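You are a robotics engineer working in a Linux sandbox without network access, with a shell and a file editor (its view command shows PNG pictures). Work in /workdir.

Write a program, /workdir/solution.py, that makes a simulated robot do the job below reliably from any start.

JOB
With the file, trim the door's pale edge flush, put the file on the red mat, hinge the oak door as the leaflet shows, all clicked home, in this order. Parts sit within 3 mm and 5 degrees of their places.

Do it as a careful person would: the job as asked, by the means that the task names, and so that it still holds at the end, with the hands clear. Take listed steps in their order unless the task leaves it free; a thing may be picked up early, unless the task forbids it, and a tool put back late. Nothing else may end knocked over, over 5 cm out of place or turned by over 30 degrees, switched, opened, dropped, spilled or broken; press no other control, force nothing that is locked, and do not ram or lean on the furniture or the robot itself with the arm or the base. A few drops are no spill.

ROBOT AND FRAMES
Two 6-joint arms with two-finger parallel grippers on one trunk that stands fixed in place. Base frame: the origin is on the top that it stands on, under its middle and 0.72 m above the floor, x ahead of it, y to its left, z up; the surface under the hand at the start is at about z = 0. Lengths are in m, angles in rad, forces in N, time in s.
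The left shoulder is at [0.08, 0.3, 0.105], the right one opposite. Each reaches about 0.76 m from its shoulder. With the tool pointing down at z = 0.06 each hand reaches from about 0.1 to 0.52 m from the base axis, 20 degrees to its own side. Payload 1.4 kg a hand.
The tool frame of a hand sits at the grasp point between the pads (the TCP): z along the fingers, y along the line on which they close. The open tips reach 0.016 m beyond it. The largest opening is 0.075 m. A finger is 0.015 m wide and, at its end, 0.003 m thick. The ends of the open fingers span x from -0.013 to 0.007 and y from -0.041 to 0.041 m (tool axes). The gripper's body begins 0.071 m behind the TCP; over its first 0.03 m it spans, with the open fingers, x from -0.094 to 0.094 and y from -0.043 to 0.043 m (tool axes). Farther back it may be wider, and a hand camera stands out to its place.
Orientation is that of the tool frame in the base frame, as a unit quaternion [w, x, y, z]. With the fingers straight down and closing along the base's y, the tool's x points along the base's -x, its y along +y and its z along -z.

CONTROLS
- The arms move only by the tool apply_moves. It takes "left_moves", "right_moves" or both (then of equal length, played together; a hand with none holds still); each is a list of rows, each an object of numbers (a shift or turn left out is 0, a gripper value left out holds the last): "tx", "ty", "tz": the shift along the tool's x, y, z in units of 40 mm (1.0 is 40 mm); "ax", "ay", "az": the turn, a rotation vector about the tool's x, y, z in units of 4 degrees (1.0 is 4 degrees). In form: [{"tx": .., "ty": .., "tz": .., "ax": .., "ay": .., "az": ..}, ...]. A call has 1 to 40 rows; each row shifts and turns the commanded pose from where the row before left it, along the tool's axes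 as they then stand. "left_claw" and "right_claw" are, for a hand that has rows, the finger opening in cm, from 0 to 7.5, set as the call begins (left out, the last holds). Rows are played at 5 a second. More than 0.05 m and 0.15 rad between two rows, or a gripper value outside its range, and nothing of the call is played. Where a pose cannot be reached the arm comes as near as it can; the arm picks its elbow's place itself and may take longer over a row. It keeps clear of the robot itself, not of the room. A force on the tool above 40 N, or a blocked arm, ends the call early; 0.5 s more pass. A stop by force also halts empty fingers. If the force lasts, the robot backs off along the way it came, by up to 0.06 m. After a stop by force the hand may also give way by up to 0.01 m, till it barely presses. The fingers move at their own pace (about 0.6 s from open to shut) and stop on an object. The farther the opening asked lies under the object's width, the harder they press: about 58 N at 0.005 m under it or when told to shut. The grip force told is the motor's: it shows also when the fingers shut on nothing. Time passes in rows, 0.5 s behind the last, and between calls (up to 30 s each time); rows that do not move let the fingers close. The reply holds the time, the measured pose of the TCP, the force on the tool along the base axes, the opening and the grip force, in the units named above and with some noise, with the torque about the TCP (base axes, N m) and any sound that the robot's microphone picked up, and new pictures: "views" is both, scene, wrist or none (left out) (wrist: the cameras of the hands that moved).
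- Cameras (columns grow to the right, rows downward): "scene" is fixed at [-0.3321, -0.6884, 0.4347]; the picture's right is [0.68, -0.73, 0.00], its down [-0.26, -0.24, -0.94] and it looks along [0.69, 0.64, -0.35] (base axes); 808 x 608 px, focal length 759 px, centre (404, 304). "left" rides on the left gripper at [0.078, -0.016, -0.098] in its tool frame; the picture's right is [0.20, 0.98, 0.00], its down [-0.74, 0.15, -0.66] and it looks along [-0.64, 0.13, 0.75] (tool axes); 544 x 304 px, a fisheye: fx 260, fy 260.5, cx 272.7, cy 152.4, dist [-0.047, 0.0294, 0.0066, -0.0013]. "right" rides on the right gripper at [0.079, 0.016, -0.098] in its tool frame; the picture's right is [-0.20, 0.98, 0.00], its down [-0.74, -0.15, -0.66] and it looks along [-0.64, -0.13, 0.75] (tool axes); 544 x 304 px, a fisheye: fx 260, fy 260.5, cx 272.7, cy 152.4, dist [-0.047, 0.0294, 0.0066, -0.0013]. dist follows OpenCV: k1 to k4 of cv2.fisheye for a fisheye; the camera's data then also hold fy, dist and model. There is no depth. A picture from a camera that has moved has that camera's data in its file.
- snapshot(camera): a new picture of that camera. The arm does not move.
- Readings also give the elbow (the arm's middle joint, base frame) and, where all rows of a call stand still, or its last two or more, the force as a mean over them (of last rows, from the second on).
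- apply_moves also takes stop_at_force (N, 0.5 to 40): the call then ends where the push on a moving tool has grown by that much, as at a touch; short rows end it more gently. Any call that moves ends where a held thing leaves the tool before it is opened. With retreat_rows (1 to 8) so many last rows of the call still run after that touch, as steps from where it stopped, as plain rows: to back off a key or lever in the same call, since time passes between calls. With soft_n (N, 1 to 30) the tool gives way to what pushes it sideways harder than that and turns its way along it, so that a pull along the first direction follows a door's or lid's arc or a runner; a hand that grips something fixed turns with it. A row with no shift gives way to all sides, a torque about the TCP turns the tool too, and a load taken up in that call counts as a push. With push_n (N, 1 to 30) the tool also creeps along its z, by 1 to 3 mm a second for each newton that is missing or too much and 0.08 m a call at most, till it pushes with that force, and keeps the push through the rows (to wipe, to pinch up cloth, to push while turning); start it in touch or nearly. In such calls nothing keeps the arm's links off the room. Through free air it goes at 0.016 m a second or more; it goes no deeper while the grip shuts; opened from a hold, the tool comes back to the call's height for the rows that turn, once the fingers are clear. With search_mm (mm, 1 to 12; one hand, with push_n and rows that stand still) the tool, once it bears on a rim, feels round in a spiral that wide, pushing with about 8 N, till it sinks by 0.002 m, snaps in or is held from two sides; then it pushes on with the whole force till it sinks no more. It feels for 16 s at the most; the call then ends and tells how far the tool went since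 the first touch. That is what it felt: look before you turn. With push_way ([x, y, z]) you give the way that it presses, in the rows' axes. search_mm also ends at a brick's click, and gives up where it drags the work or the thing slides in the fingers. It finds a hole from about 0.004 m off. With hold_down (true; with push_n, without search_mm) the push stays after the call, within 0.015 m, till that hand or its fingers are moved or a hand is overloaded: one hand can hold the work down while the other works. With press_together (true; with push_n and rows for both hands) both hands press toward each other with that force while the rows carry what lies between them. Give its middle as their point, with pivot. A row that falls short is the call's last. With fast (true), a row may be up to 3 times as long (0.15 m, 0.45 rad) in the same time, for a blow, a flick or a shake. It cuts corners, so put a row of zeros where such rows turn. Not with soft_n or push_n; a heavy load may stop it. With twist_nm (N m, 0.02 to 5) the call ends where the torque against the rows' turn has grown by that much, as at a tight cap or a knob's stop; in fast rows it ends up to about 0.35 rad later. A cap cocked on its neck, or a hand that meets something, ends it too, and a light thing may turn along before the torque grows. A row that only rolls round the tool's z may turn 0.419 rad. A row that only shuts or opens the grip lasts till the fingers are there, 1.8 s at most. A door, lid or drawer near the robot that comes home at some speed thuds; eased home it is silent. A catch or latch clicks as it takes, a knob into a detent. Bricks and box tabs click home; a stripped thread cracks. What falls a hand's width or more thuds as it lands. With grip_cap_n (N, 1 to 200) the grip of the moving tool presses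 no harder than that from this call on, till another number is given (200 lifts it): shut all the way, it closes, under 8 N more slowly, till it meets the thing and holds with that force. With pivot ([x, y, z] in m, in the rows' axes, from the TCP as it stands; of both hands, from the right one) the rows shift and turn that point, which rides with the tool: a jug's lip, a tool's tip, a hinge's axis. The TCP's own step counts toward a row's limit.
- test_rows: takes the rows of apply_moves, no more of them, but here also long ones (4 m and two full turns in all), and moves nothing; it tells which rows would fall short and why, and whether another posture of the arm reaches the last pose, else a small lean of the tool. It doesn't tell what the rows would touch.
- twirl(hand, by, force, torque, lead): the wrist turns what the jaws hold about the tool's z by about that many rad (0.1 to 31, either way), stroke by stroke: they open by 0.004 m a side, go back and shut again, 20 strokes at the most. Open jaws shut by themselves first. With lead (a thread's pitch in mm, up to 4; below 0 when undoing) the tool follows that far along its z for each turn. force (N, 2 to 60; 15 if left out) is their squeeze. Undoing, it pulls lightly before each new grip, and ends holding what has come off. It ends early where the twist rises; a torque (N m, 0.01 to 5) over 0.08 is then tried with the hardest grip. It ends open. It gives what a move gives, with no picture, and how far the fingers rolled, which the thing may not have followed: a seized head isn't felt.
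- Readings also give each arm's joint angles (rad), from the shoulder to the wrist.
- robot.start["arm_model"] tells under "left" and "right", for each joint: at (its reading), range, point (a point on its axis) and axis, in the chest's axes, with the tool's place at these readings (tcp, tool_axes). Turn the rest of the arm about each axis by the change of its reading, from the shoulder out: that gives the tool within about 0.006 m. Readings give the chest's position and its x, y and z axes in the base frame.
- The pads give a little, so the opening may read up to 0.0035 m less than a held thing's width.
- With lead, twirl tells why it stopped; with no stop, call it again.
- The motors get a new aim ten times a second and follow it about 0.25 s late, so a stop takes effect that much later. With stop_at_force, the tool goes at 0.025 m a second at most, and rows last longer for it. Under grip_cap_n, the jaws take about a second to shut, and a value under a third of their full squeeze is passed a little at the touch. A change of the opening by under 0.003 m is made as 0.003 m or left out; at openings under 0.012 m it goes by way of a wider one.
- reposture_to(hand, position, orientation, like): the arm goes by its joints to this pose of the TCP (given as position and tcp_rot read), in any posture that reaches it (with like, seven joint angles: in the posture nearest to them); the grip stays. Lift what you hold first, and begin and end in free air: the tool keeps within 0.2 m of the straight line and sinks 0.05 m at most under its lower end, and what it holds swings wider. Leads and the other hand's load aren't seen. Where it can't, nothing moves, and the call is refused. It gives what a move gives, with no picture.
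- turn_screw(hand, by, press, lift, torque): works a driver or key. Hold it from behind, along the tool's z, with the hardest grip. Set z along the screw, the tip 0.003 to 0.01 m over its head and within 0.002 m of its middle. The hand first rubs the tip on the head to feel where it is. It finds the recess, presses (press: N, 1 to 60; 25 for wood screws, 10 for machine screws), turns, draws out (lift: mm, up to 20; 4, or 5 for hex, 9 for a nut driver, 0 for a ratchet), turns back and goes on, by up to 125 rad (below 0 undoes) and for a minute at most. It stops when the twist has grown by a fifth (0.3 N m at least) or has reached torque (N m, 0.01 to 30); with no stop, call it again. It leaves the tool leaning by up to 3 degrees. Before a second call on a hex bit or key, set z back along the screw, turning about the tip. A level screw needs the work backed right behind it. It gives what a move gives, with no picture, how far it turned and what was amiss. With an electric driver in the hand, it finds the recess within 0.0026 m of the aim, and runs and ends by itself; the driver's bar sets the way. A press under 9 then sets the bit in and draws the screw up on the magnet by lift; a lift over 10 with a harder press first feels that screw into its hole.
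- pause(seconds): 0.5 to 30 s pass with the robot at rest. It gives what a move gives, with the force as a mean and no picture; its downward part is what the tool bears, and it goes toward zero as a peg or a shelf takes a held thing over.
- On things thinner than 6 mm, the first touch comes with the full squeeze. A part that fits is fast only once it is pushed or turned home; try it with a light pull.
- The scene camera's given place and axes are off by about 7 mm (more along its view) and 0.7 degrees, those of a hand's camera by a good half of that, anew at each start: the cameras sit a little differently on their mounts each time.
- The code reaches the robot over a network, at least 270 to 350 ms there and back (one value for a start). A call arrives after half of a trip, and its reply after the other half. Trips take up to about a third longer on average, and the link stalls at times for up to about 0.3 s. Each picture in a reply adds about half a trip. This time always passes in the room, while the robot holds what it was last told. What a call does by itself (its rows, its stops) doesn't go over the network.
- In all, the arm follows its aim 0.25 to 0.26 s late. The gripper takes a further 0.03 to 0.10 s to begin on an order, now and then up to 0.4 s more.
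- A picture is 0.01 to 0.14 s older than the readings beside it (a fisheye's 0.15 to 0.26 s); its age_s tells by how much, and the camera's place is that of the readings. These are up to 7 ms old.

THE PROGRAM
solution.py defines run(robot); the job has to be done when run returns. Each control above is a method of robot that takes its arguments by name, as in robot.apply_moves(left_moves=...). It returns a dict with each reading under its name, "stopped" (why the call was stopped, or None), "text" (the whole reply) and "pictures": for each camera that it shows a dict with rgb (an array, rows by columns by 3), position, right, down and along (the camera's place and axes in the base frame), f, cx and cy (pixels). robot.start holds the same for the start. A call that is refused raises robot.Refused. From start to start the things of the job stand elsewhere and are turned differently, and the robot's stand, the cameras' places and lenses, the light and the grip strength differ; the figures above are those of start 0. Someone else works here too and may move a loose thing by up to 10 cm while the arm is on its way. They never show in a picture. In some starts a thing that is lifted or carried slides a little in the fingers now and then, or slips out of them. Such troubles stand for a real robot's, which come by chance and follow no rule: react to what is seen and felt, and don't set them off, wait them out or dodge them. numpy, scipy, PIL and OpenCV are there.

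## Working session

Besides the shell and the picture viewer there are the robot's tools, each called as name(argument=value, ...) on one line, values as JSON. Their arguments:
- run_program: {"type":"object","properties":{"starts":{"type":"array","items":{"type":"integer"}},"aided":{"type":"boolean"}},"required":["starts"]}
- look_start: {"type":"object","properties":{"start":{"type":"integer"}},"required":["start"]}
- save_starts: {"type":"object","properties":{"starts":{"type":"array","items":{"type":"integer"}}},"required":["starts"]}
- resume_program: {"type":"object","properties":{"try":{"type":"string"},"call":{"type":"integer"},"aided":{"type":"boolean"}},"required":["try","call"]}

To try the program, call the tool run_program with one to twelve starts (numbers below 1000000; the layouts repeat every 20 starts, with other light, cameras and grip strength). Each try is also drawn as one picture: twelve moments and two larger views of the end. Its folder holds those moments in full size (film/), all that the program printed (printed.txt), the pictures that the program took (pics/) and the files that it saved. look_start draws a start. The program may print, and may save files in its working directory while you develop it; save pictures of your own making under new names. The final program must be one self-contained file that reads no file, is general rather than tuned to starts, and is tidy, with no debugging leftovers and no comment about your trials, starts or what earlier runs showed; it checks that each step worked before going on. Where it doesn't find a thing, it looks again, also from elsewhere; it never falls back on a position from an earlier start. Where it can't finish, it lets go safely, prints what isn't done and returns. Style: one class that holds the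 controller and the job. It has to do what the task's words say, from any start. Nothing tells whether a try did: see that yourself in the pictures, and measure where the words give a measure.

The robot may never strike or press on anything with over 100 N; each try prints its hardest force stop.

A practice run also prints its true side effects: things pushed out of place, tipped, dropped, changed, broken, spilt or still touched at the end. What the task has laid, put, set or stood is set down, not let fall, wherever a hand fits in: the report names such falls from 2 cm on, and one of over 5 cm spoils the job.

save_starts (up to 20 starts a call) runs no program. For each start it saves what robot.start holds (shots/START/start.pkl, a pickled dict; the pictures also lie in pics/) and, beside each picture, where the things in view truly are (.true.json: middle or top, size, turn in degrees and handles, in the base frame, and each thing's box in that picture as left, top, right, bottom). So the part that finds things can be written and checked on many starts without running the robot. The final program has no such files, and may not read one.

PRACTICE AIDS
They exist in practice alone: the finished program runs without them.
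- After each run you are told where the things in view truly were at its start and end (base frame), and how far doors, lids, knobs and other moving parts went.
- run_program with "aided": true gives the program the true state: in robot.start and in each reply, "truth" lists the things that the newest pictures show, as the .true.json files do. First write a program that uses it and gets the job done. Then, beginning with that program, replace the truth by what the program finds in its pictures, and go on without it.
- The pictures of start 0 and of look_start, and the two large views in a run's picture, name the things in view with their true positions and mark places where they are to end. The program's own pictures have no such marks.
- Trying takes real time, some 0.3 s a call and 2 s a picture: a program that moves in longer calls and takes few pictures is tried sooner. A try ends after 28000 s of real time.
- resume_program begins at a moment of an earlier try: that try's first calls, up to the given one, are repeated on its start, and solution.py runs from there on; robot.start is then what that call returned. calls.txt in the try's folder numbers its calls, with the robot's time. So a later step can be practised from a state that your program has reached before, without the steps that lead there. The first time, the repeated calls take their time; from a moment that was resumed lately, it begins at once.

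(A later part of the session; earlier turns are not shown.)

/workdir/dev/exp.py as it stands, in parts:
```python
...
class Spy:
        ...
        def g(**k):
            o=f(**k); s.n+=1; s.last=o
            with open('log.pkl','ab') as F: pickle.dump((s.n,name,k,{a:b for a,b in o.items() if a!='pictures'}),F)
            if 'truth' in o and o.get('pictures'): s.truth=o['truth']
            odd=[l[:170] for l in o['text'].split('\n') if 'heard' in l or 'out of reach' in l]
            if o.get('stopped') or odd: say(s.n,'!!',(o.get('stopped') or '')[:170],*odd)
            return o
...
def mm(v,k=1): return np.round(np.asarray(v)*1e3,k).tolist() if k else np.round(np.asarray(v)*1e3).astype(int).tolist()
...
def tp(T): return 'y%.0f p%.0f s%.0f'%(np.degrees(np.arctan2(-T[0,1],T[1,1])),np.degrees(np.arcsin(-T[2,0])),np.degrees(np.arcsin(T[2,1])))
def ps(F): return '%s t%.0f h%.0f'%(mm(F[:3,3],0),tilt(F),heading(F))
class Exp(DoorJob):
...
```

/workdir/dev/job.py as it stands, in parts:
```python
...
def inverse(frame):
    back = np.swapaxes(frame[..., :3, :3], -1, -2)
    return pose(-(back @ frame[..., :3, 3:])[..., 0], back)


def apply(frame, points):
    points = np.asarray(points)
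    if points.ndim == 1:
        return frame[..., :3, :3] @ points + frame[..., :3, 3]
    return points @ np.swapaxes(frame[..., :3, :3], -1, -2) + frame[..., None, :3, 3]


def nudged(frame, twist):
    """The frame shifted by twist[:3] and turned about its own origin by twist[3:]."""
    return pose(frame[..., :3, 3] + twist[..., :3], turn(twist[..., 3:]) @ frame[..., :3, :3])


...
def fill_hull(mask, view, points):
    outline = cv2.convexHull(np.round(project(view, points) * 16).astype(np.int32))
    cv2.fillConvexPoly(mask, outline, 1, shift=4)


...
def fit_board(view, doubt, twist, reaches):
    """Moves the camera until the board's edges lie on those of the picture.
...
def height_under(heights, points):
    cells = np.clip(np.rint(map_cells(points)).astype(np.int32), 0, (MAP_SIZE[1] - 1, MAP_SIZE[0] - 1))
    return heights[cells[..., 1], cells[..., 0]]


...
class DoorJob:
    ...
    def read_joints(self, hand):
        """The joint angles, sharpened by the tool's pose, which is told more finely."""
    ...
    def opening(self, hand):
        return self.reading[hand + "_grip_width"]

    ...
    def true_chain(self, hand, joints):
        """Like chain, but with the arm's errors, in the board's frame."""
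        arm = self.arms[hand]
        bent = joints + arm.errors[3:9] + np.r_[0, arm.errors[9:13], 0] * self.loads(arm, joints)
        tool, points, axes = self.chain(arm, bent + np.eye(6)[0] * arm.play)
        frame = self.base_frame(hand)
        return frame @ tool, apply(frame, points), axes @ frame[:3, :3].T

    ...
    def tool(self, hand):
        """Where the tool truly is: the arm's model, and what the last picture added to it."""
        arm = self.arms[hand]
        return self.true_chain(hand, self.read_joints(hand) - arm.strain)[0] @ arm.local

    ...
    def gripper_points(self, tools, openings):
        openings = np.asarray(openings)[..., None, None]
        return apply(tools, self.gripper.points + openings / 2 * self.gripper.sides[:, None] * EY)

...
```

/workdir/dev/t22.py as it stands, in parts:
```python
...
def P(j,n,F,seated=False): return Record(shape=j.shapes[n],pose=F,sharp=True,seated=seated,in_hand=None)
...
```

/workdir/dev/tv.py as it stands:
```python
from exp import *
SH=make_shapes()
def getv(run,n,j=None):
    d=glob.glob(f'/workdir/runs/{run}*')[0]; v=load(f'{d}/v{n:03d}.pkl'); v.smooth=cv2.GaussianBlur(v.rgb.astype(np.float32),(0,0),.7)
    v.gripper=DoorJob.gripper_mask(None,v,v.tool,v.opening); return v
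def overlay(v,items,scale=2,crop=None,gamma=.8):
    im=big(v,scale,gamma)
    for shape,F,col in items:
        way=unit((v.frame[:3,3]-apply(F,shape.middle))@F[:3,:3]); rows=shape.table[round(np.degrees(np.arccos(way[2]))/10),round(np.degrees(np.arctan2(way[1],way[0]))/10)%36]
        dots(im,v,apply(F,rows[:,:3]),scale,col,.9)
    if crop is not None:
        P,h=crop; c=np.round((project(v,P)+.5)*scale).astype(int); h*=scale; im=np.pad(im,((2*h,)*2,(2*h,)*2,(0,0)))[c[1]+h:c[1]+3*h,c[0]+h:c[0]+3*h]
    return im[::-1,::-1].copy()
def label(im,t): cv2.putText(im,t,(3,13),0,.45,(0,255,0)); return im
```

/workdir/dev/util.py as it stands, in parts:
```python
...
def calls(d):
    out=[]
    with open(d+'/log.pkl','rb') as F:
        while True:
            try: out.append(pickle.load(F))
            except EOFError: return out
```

```bash
cd /workdir/dev; cat > t42.py <<'E'
from exp import *
C={c[0]:c for c in calls('/workdir/runs/027_start26')}
j=Exp(Record(start=C[440][3],Refused=Exception),resume='/workdir/runs/027_start26/ck_p440.pkl')
for n in (441,442,443):
    j.reading=C[n][3]; T=j.tool('left'); P=j.gripper_points(T[None],j.opening('left'))[0]; g=P[:,2]-height_under(j.floor,P); i=np.argsort(g)[:3]
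    print(n,ps(T),tp(T),mm(g[i]),mm(j.gripper.points[i]),mm(P[i],0),C[n][3]['left_force'],C[n][3]['left_ft_torque'],C[n][3]['left_joint angles'])
    _,pts,_=j.true_chain('left',j.read_joints('left')); print(mm(pts,0))
print(C[442][2]); print(C[442][3]['text'][:400])
E
OMP_NUM_THREADS=1 python t42.py; ls ../runs/027_start26/pics | head -5; cat t22.py
```

```text
441 [-57, 399, 62] t130 h-58 y121 p-50 s0 [31.3, 31.5, 31.6] [[-44.2, 21.5, -32.0], [-97.0, -47.0, -68.0], [-35.2, 0.0, -22.0]] [[-113, 427, 49], [-76, 521, 32], [-87, 427, 50]] [0.3, -0.4, 0.0] [0.01, 0.01, -0.01] [-1.011, 0.454, 0.0, 1.941, 1.222, 0.819, 0.942]
[[-303, 268, 61], [-293, 285, 102], [-235, 385, 339], [-120, 562, 201], [-118, 561, 118], [-124, 509, 113]]
442 [-56, 400, 39] t130 h-59 y121 p-50 s0 [7.9, 8.3, 8.3] [[-44.2, 21.5, -32.0], [-97.0, -47.0, -68.0], [-35.2, 0.0, -22.0]] [[-111, 428, 26], [-75, 522, 8], [-86, 428, 26]] [0.6, 0.2, 0.6] [0.01, 0.0, 0.02] [-1.011, 0.511, 0.0, 1.965, 1.14, 0.817, 0.939]
[[-303, 268, 61], [-293, 285, 102], [-227, 396, 332], [-119, 563, 178], [-117, 562, 94], [-122, 510, 90]]
443 [-56, 400, 39] t130 h-59 y121 p-50 s0 [7.9, 8.3, 8.3] [[-44.2, 21.5, -32.0], [-97.0, -47.0, -68.0], [-35.2, 0.0, -22.0]] [[-111, 428, 26], [-75, 522, 8], [-86, 428, 26]] [0.0, 0.4, -0.1] [-0.02, -0.01, 0.0] [-1.011, 0.511, 0.0, 1.965, 1.14, 0.817, 0.939]
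[[-303, 268, 61], [-293, 285, 102], [-227, 396, 332], [-119, 563, 178], [-117, 562, 94], [-122, 510, 90]]
{'left_moves': [{'tx': -0.14981, 'ty': -0.02091, 'tz': 0.14563, 'ax': 0.00925, 'ay': 0.02188, 'az': 0.03428}, {'tx': -0.15008, 'ty': -0.02046, 'tz': 0.14541, 'ax': 0.00925, 'ay': 0.02188, 'az': 0.03428}, {'tx': -0.22494, 'ty': 0.00848, 'tz': 0.16428, 'ax': 0.01017, 'ay': -0.0153, 'az': -0.01001}, {'tx': 0.0, 'ty': 0.0, 'tz': 0.0, 'ax': 0.0, 'ay': 0.0, 'az': 0.0}], 'views': 'none'}
time: 1600.3
left_position: [0.3093, 0.4342, 0.0394]
left_tcp_rot: [0.206, 0.796, -0.436, 0.366]
left_force: [0.6, 0.2, 0.6]
left_ft_torque: [0.01, 0.0, 0.02]
left_grip_width: 0.0223
left_gripper_force: 0.0
left_joint angles: [-1.011, 0.511, 0.0, 1.965, 1.14, 0.817, 0.939]
left_elbow: [0.139, 0.426, 0.3349]
right_position: [0.2557, -0.4147, 0.1803]
right_tcp_rot: [0.04, 0.179, 0.983, 0.013]
right_
000_left.json
000_left.png
000_right.json
000_right.png
000_scene.json
from ds import *
import time,sys
from fitv import tilt
# planner on fitted poses
def tp(T):
    z=T[:3,2]; return 'yaw %.0f pitch %.0f side %.0f'%(np.degrees(np.arctan2(-T[0,1],T[1,1])),np.degrees(np.arcsin(-T[2,0])),np.degrees(np.arcsin(T[2,1])))
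SEATS={'hinge':[pose((CUP_X,y,.05)) for y in(-CUP_Y,CUP_Y)],'pin':[pose((HOLE_X,y+d,.053)) for y in(-CUP_Y,CUP_Y) for d in(-HOLE_Y,HOLE_Y)],'cover':[pose((CUP_X+SLOT_X,y,.072)) for y in(-CUP_Y,CUP_Y)]}
def P(j,n,F,seated=False): return Record(shape=j.shapes[n],pose=F,sharp=True,seated=seated,in_hand=None)
def show(j,part,seat):
    old=part.pose
    for k in range(4):
        t=time.time(); p=j.best_plan(part,seat); G=part.shape.grips.frames[p.grip]
        print('   ',part.shape.name,(part.pose[:3,3]*1e3).round(),'c %.1f'%p.cost,p.hand,'grip',p.grip//90,tp(part.pose@p.twin@G),'->',(p.target[:3,3]*1e3).round(),'tilt %.0f hd %.0f'%(tilt(p.target),heading(p.target)),tp(p.target@G),'%.1fs'%(time.time()-t))
        if p.final or not np.isfinite(p.cost): break
        part.pose=p.target
    part.pose=old
if __name__=='__main__':
  for s in (8,12,0,10):
    j=offline(s); print(s,j.board[:2,3])
    j.parts=[P(j,n,pose((*m,BOARD_TOP))) for n in HOLDERS for m in HOLDERS[n]]
    for n in HOLDERS:
        for part,seat in zip(j.known(n),SEATS[n]):
            show(j,part,seat); part.pose=seat
    j.parts=[]; F=P(j,'file',laid_file(j.shapes['file'],(0,MAT_Y,0),30.,j.floor))
    st=[(a-.006,min(a+.056,.141)) for a in np.arange(-.15,.14,.05)]
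    g=j.filing_grip(F,st); G=F.shape.grips.frames[g]; print('file',F.pose[:3,3]*1e3,tp(G),[(5*c.argmin(),round(c.min(),1)) for c in [j.stroke_costs(inverse(G),e,j.room())[0] for e in st]])
```

```bash
cd /workdir/dev; cat > t43.py <<'E'
from tv import *
import time,sys
rng=np.random.default_rng(0)
def prep(run,n):
    v=getv(run,n); mask=v.gripper.copy()
    items=[(SH[a],F) for a,F,_ in v.parts]+([(SH[v.held[0]],v.tool@v.held[1])] if v.held else [])
    for sh,F in items:
        if (F[:3,3]-v.frame[:3,3])@v.frame[:3,2]>.03:
            for so in sh.solids: fill_hull(mask,v,apply(F,so.corners))
    v.blocked=cv2.dilate(mask,np.ones((9,9),np.uint8)); return v
doubt=np.diag(np.r_[[.0015]*3,[.005]*3]**2)
if __name__=='__main__':
  out=[]
  for run,ns in (('027_start26',list(range(10,131,3))),('027_start27',list(range(10,95,4))+list(range(96,146)))):
    for n in ns:
        v=prep(run,n); F0=v.frame
        fits=[fit_board(v,doubt,rng.normal(size=6)*np.sqrt(np.diag(doubt))*k,r) for k in (0,1,1,1,1.5,1.5,1.5) for r in((7,4,3,2.5),(3,2.5,2.5))]
        t,_,a=max(fits,key=lambda f:f[2]); tip=lambda t:apply(nudged(F0,t)@inverse(v.mount),TIP)
        if a>v.agree+.04 : print(run,n,'%.2f -> %.2f'%(v.agree,a),mm(tip(t)-tip(t*0)),[round(f[2],2) for f in fits])
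        out.append((run,n,nudged(F0,t),a))
  pickle.dump(out,open('best_frames.pkl','wb')); print(len(out))
E
time OMP_NUM_THREADS=1 python t43.py
```

```text
027_start26 43 0.81 -> 0.90 [-0.4, 0.4, 1.2] [np.float64(0.89), np.float64(0.86), np.float64(0.89), np.float64(0.87), np.float64(0.89), np.float64(0.84), np.float64(0.9), np.float64(0.89), np.float64(0.89), np.float64(0.45), np.float64(0.88), np.float64(0.9), np.float64(0.9), np.float64(0.84)]
027_start26 52 0.84 -> 0.90 [-0.5, 0.4, 1.1] [np.float64(0.89), np.float64(0.89), np.float64(0.88), np.float64(0.89), np.float64(0.89), np.float64(0.89), np.float64(0.89), np.float64(0.9), np.float64(0.88), np.float64(0.9), np.float64(0.89), np.float64(0.59), np.float64(0.89), np.float64(0.9)]
027_start26 100 0.85 -> 0.89 [-0.2, 0.5, 0.0] [np.float64(0.87), np.float64(0.87), np.float64(0.89), np.float64(0.89), np.float64(0.89), np.float64(0.88), np.float64(0.88), np.float64(0.87), np.float64(0.88), np.float64(0.88), np.float64(0.87), np.float64(0.87), np.float64(0.87), np.float64(0.56)]
027_start26 106 0.87 -> 0.92 [0.1, -0.0, -0.1] [np.float64(0.89), np.float64(0.88), np.float64(0.88), np.float64(0.86), np.float64(0.89), np.float64(0.88), np.float64(0.89), np.float64(0.92), np.float64(0.89), np.float64(0.85), np.float64(0.78), np.float64(0.86), np.float64(0.89), np.float64(0.89)]
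027_start26 121 0.87 -> 0.92 [-0.2, -0.1, 0.3] [np.float64(0.91), np.float64(0.87), np.float64(0.9), np.float64(0.87), np.float64(0.88), np.float64(0.9), np.float64(0.92), np.float64(0.9), np.float64(0.91), np.float64(0.87), np.float64(0.71), np.float64(0.88), np.float64(0.91), np.float64(0.48)]
027_start27 98 0.73 -> 0.81 [0.4, 0.3, -0.0] [np.float64(0.81), np.float64(0.79), np.float64(0.74), np.float64(0.78), np.float64(0.8), np.float64(0.73), np.float64(0.74), np.float64(0.58), np.float64(0.79), np.float64(0.57), np.float64(0.8), np.float64(0.57), np.float64(0.75), np.float64(0.28)]
027_start27 100 0.76 -> 0.81 [0.2, 0.2, -0.0] [np.float64(0.8), np.float64(0.78), np.float64(0.79), np.float64(0.81), np.float64(0.79), np.float64(0.8), np.float64(0.8), np.float64(0.79), np.float64(0.8), np.float64(0.78), np.float64(0.79), np.float64(0.44), np.float64(0.78), np.float64(0.33)]
027_start27 102 0.70 -> 0.79 [1.0, 0.4, -0.4] [np.float64(0.73), np.float64(0.74), np.float64(0.72), np.float64(0.72), np.float64(0.72), np.float64(0.76), np.float64(0.74), np.float64(0.72), np.float64(0.73), np.float64(0.79), np.float64(0.75), np.float64(0.73), np.float64(0.75), np.float64(0.71)]
027_start27 103 0.74 -> 0.79 [0.0, 0.3, 0.1] [np.float64(0.78), np.float64(0.77), np.float64(0.79), np.float64(0.76), np.float64(0.78), np.float64(0.64), np.float64(0.78), np.float64(0.77), np.float64(0.77), np.float64(0.76), np.float64(0.79), np.float64(0.75), np.float64(0.78), np.float64(0.78)]
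027_start27 105 0.76 -> 0.80 [0.1, 0.3, 0.2] [np.float64(0.79), np.float64(0.79), np.float64(0.8), np.float64(0.79), np.float64(0.8), np.float64(0.78), np.float64(0.79), np.float64(0.77), np.float64(0.8), np.float64(0.79), np.float64(0.79), np.float64(0.63), np.float64(0.79), np.float64(0.78)]
027_start27 106 0.74 -> 0.79 [0.1, 0.4, 0.1] [np.float64(0.79), np.float64(0.79), np.float64(0.3), np.float64(0.76), np.float64(0.78), np.float64(0.76), np.float64(0.79), np.float64(0.79), np.float64(0.78), np.float64(0.67), np.float64(0.79), np.float64(0.55), np.float64(0.79), np.float64(0.55)]
027_start27 111 0.89 -> 0.93 [0.2, 0.0, 0.0] [np.float64(0.93), np.float64(0.93), np.float64(0.9), np.float64(0.85), np.float64(0.91), np.float64(0.42), np.float64(0.9), np.float64(0.9), np.float64(0.91), np.float64(0.49), np.float64(0.07), np.float64(0.9), np.float64(0.91), np.float64(0.91)]
027_start27 112 0.86 -> 0.93 [0.2, 0.1, -0.1] [np.float64(0.92), np.float64(0.9), np.float64(0.9), np.float64(0.92), np.float64(0.92), np.float64(0.9), np.float64(0.93), np.float64(0.54), np.float64(0.89), np.float64(0.93), np.float64(0.92), np.float64(0.89), np.float64(0.92), np.float64(0.92)]
027_start27 113 0.83 -> 0.88 [0.2, 0.1, -0.2] [np.float64(0.83), np.float64(0.84), np.float64(0.88), np.float64(0.6), np.float64(0.85), np.float64(0.88), np.float64(0.86), np.float64(0.84), np.float64(0.83), np.float64(0.84), np.float64(0.84), np.float64(0.82), np.float64(0.85), np.float64(0.85)]
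027_start27 124 0.67 -> 0.94 [0.4, 1.4, 0.6] [np.float64(0.92), np.float64(0.92), np.float64(0.92), np.float64(0.94), np.float64(0.93), np.float64(0.94), np.float64(0.94), np.float64(0.91), np.float64(0.94), np.float64(0.94), np.float64(0.93), np.float64(0.92), np.float64(0.92), np.float64(0.93)]
027_start27 126 0.67 -> 0.91 [0.5, 1.3, 0.4] [np.float64(0.89), np.float64(0.89), np.float64(0.89), np.float64(0.89), np.float64(0.89), np.float64(0.89), np.float64(0.89), np.float64(0.89), np.float64(0.89), np.float64(0.59), np.float64(0.91), np.float64(0.89), np.float64(0.91), np.float64(0.89)]
027_start27 127 0.68 -> 0.91 [0.6, 1.1, 0.4] [np.float64(0.9), np.float64(0.9), np.float64(0.91), np.float64(0.91), np.float64(0.91), np.float64(0.91), np.float64(0.91), np.float64(0.91), np.float64(0.91), np.float64(0.53), np.float64(0.9), np.float64(0.91), np.float64(0.9), np.float64(0.6)]
027_start27 129 0.67 -> 0.92 [0.4, 1.3, 0.5] [np.float64(0.92), np.float64(0.9), np.float64(0.89), np.float64(0.89), np.float64(0.9), np.float64(0.91), np.float64(0.91), np.float64(0.57), np.float64(0.9), np.float64(0.89), np.float64(0.92), np.float64(0.05), np.float64(0.91), np.float64(0.9)]
027_start27 130 0.64 -> 0.92 [-0.1, -3.6, 0.9] [np.float64(0.89), np.float64(0.91), np.float64(0.91), np.float64(0.91), np.float64(0.9), np.float64(0.89), np.float64(0.9), np.float64(0.91), np.float64(0.9), np.float64(0.91), np.float64(0.91), np.float64(0.92), np.float64(0.91), np.float64(0.91)]
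027_start27 134 0.76 -> 0.91 [0.1, -4.0, 0.2] [np.float64(0.86), np.float64(0.86), np.float64(0.85), np.float64(0.86), np.float64(0.86), np.float64(0.86), np.float64(0.86), np.float64(0.86), np.float64(0.86), np.float64(0.86), np.float64(0.86), np.float64(0.86), np.float64(0.86), np.float64(0.91)]
027_start27 137 0.80 -> 0.86 [0.0, -0.6, -0.4] [np.float64(0.78), np.float64(0.86), np.float64(0.78), np.float64(0.86), np.float64(0.78), np.float64(0.86), np.float64(0.78), np.float64(0.85), np.float64(0.78), np.float64(0.86), np.float64(0.77), np.float64(0.86), np.float64(0.77), np.float64(0.86)]
027_start27 139 0.74 -> 0.88 [-0.1, -4.2, 0.2] [np.float64(0.85), np.float64(0.85), np.float64(0.85), np.float64(0.85), np.float64(0.85), np.float64(0.85), np.float64(0.85), np.float64(0.85), np.float64(0.85), np.float64(0.85), np.float64(0.85), np.float64(0.88), np.float64(0.85), np.float64(0.88)]
027_start27 142 0.85 -> 0.89 [-0.5, 0.1, 0.1] [np.float64(0.88), np.float64(0.88), np.float64(0.89), np.float64(0.88), np.float64(0.88), np.float64(0.4), np.float64(0.89), np.float64(0.88), np.float64(0.88), np.float64(0.88), np.float64(0.89), np.float64(0.88), np.float64(0.88), np.float64(0.76)]
113
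real	0m23.708s
user	0m23.370s
sys	0m0.220s
```

```bash
cd /workdir; sed -n 1,112p runs/027_start27/trace.txt | grep -v "in hand" | cut -c1-150; cat dev/sub.py dev/build.sh
```

```text
2    look v1 agree 0.92 twist [-8.6, 6.3, 2.3]
3    look v2 agree 0.86 twist [-4.6, 0.8, -1.5]
7    look v5 agree 0.85 twist [3.8, -5.1, 0.2]
19 v15 examine hinge [-200, 351, 11] t0 h13 share 0.30 err [-0.3, -0.6, 0.1] t1 y-76.0
21 v17 examine hinge [-119, 234, 18] t0 h0 share 0.31 err [0.1, -0.5, 0.5] t0 y-90.0
23 v19 examine pin [1, 254, 17] t0 h-118 share 0.29 err [0.8, -0.7, -0.9] t0 y-90.0
25 v21 examine pin [1, 299, 17] t0 h-59 share 0.30 err [0.7, -0.6, -0.9] t0 y-90.0
27 v23 examine pin [1, 344, 18] t0 h66 share 0.27 err [0.6, -0.6, -0.6] t0 y-90.0
29 v25 examine pin [-132, 189, 27] t180 h-70 share -0.04 err [-132.4, -20.5, 10.6] t0 y-90.0
31 v25 examine pin False share 0.00 no truth
33 v27 examine pin [0, 209, 18] t0 h16 share 0.28 err [0.4, -0.6, -0.6] t0 y-90.0
35 v29 examine cover [75, 235, 19] t0 h-180 share 0.50 err [-0.3, -0.5, 0.5] t0 y-90.0
37 v31 examine cover [74, 285, 19] t0 h-0 share 0.50 err [-0.7, -0.2, 0.8] t0 y-90.0
checkpoint trim call 37
42 v34 examine file [6, -302, 29] t2 h29 share 0.80 err [-62.2, -35.4, 2.8] t1 y30.0
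44 v35 hover file [-1, -305, 29] t2 h31 share 0.26 err [-68.4, -40.4, 2.8] t1 y30.0 moved [-7.2, -3.3, 0.0, 0.0, 0.0, 1.4]
49  shut miss [0.1, 0.4, 0.2, 0.1, -0.1, 0.0] w 0.0225
50    stretch [-0.14 -0.09] 50.0 0.75
56    stroked [2.5, 1.9, 1.9, -0.2, -0.7, -0.3] F [-1.2, 1.5, 6.1] w 0.0225
58    stroked [2.2, -0.3, 2.2, -0.1, -0.7, -0.6] F [-0.7, 1.4, 5.2] w 0.0225
60    stroked [1.3, 0.6, 2.2, 0.1, -0.7, -0.5] F [-0.3, 1.3, 4.8] w 0.0225
61    stretch [-0.1  -0.04] 55.0 0.82
65    stroked [3.6, 1.1, 3.7, 0.7, -0.8, -0.1] F [0.4, 1.1, 4.8] w 0.0225
67    stroked [3.8, 0.9, 3.5, 0.5, -0.5, -0.2] F [0.2, 3.5, 5.2] w 0.0225
69    stroked [3.8, -1.5, 3.4, 0.3, -0.5, -0.4] F [0.0, 1.7, 5.3] w 0.0225
70    stretch [-0.05  0.01] 60.0 0.897
74    stroked [0.5, 3.2, 2.4, 0.2, -0.6, 0.1] F [-0.2, 1.4, 5.1] w 0.0225
76    stroked [2.0, 4.0, 2.2, 0.1, -0.5, 0.0] F [-0.7, 1.2, 5.8] w 0.0225
78    stroked [1.6, -0.2, 1.7, -0.4, -0.4, -0.1] F [0.4, 0.6, 4.4] w 0.0225
79    stretch [-0.01  0.05] 60.0 0.912
83    stroked [3.0, 4.1, 2.4, 0.4, -0.3, -0.4] F [-0.4, 1.1, 5.9] w 0.0225
85    stroked [2.8, 3.0, 2.3, 0.4, -0.4, -0.2] F [0.1, 1.6, 6.7] w 0.0225
87    stroked [1.1, 2.8, 2.3, 0.7, -0.1, -0.0] F [-0.8, 1.2, 7.1] w 0.0225
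88    stretch [0.04 0.1 ] 60.0 0.913
93    stroked [-0.9, 5.1, 2.1, 0.6, -0.4, 0.3] F [-0.7, 0.7, 5.9] w 0.0225
95    stroked [1.3, 3.7, 2.4, 0.5, -0.5, -0.2] F [0.5, 2.0, 7.2] w 0.0225
97    stroked [1.6, 4.5, 2.2, 0.7, -0.4, -0.2] F [-0.8, 1.8, 6.4] w 0.0225
98    stretch [0.09 0.14] 65.0 1.169
102    stroked [-19.8, 11.8, -9.0, 0.6, 2.7, 2.7] F [-2.5, 4.3, 2.7] w 0.0225
104    stroked [-19.9, 10.4, -10.2, 0.6, 2.8, 2.7] F [-2.6, 3.8, 2.8] w 0.0225
106    stroked [-20.1, 9.1, -11.0, 0.1, 3.3, 2.8] F [-3.4, 3.0, 1.1] w 0.0225
118 ridges [27, 24, 26, 16, 2, 2, 5, 7, 9, 7, 7, 5, 2, 0, 1, 1, 1, 1, 3, 1, 0, 1, 0, 0, 1, 1, 26, 33, 27]
120 v51 examine file [8, -302, 29] t2 h30 share 0.80 err [-62.6, -35.4, 2.8] t1 y30.0
122 v52 hover file [0, -306, 29] t2 h31 share 0.22 err [-69.6, -40.7, 2.8] t1 y30.0 moved [-7.8, -3.9, 0.0, 0.0, -0.0, 1.2]
127  shut miss [0.4, 0.6, 0.5, -0.1, -0.1, -0.0] w 0.0225
128    stretch [-0.14 -0.09] 50.0 1.41
134    stroked [2.4, 3.1, 3.6, 0.6, -0.8, -0.4] F [-0.5, 0.7, 6.3] w 0.0225
136    stroked [1.5, 3.1, 3.2, 0.5, -0.7, -0.3] F [-1.3, 2.5, 5.8] w 0.0225
138    stroked [-2.1, 1.6, 2.7, 0.0, -0.4, -0.2] F [-0.9, 1.0, 5.6] w 0.0225
139    stretch [0.09 0.14] 50.0 1.96
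150 ridges [0, 0, 0, 1, 2, 2, 2, 4, 5, 5, 3, 2, 0, 0, 1, 1, 1, 2, 1, 0, 0, 1, 0, 0, 1, 0, 28, 33, 28]
152 v62 examine file [9, -303, 29] t2 h29 share 0.80 err [-63.0, -34.9, 2.8] t1 y30.0
154 v63 hover file [1, -306, 29] t2 h30 share 0.21 err [-69.8, -39.7, 2.8] t1 y30.0 moved [-7.6, -3.3, 0.0, -0.0, -0.0, 1.2]
159  shut miss [0.6, 0.6, 0.5, 0.2, -0.3, 0.2] w 0.0225
160    stretch [0.09 0.14] 50.0 1.922
166    stroked [-28.6, 20.0, -7.2, 2.4, 4.2, 4.4] F [-1.6, 6.6, 1.6] w 0.0225
168    stroked [-28.8, 19.1, -7.3, 2.4, 4.2, 4.1] F [-2.9, 6.1, 0.1] w 0.0225
170    stroked [-29.0, 18.6, -7.3, 2.1, 4.1, 3.9] F [-3.5, 4.9, 0.6] w 0.0225
182 ridges [0, 0, 0, 1, 2, 3, 3, 3, 7, 5, 2, 2, 1, 0, 1, 1, 0, 1, 0, 0, 0, 1, 0, 0, 1, 0, 27, 33, 29]
184 v73 examine file [8, -301, 29] t2 h30 share 0.80 err [-63.4, -36.0, 2.8] t1 y30.0
186 v74 hover file [1, -304, 29] t2 h31 share 0.21 err [-69.3, -40.3, 2.8] t1 y30.0 moved [-6.9, -2.5, 0.0, -0.0, 0.0, 1.5]
191  shut miss [1.0, 0.8, 0.9, 0.1, 0.1, 0.1] w 0.0225
192    stretch [0.09 0.14] 50.0 1.618
198    stroked [-27.8, 21.7, -7.3, 2.8, 4.0, 4.0] F [-3.8, 5.6, -0.1] w 0.0225
200    stroked [-28.8, 20.0, -7.2, 2.3, 3.8, 4.3] F [-3.6, 6.3, 0.5] w 0.0225
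202    stroked [-29.6, 18.7, -7.2, 1.8, 4.0, 4.5] F [-4.7, 6.1, -0.5] w 0.0225
214 ridges [0, 0, 0, 1, 1, 2, 3, 3, 6, 5, 4, 3, 1, 1, 1, 1, 0, 1, 1, 0, 1, 1, 1, 0, 1, 0, 28, 34, 28]
216 v84 examine file [8, -301, 29] t2 h30 share 0.81 err [-62.4, -36.0, 2.8] t1 y30.0
218 v85 hover file [0, -304, 29] t2 h31 share 0.20 err [-69.4, -40.7, 2.8] t1 y30.0 moved [-7.8, -3.4, 0.0, 0.0, 0.0, 1.2]
223  shut miss [0.0, 0.4, 0.6, 0.2, -0.3, 0.1] w 0.0225
224    stretch [0.09 0.14] 50.0 1.047
230    stroked [-29.4, 19.2, -8.2, 2.0, 4.2, 4.5] F [-3.4, 6.0, 0.3] w 0.0225
232    stroked [-29.1, 19.1, -8.2, 2.0, 4.1, 4.6] F [-4.0, 5.2, -1.3] w 0.0225
234    stroked [-29.0, 19.3, -7.7, 1.8, 4.0, 4.5] F [-3.0, 6.5, 2.3] w 0.0225
246 ridges [0, 0, 0, 2, 2, 2, 3, 2, 6, 5, 4, 2, 2, 0, 1, 0, 1, 1, 1, 1, 0, 1, 0, 0, 0, 1, 2, 1, 1]
248 v95 examine file [8, -300, 29] t2 h30 share 0.80 err [-62.7, -34.6, 2.8] t1 y30.0
def sub(f,a,b,n=1):
    f='/workdir/dev/src/'+f; s=open(f).read(); assert s.count(a)>=1,(f,a); open(f,'w').write(s.replace(a,b,n))
#!/bin/sh
cd /workdir/dev; cat src/*.py > job.py
```

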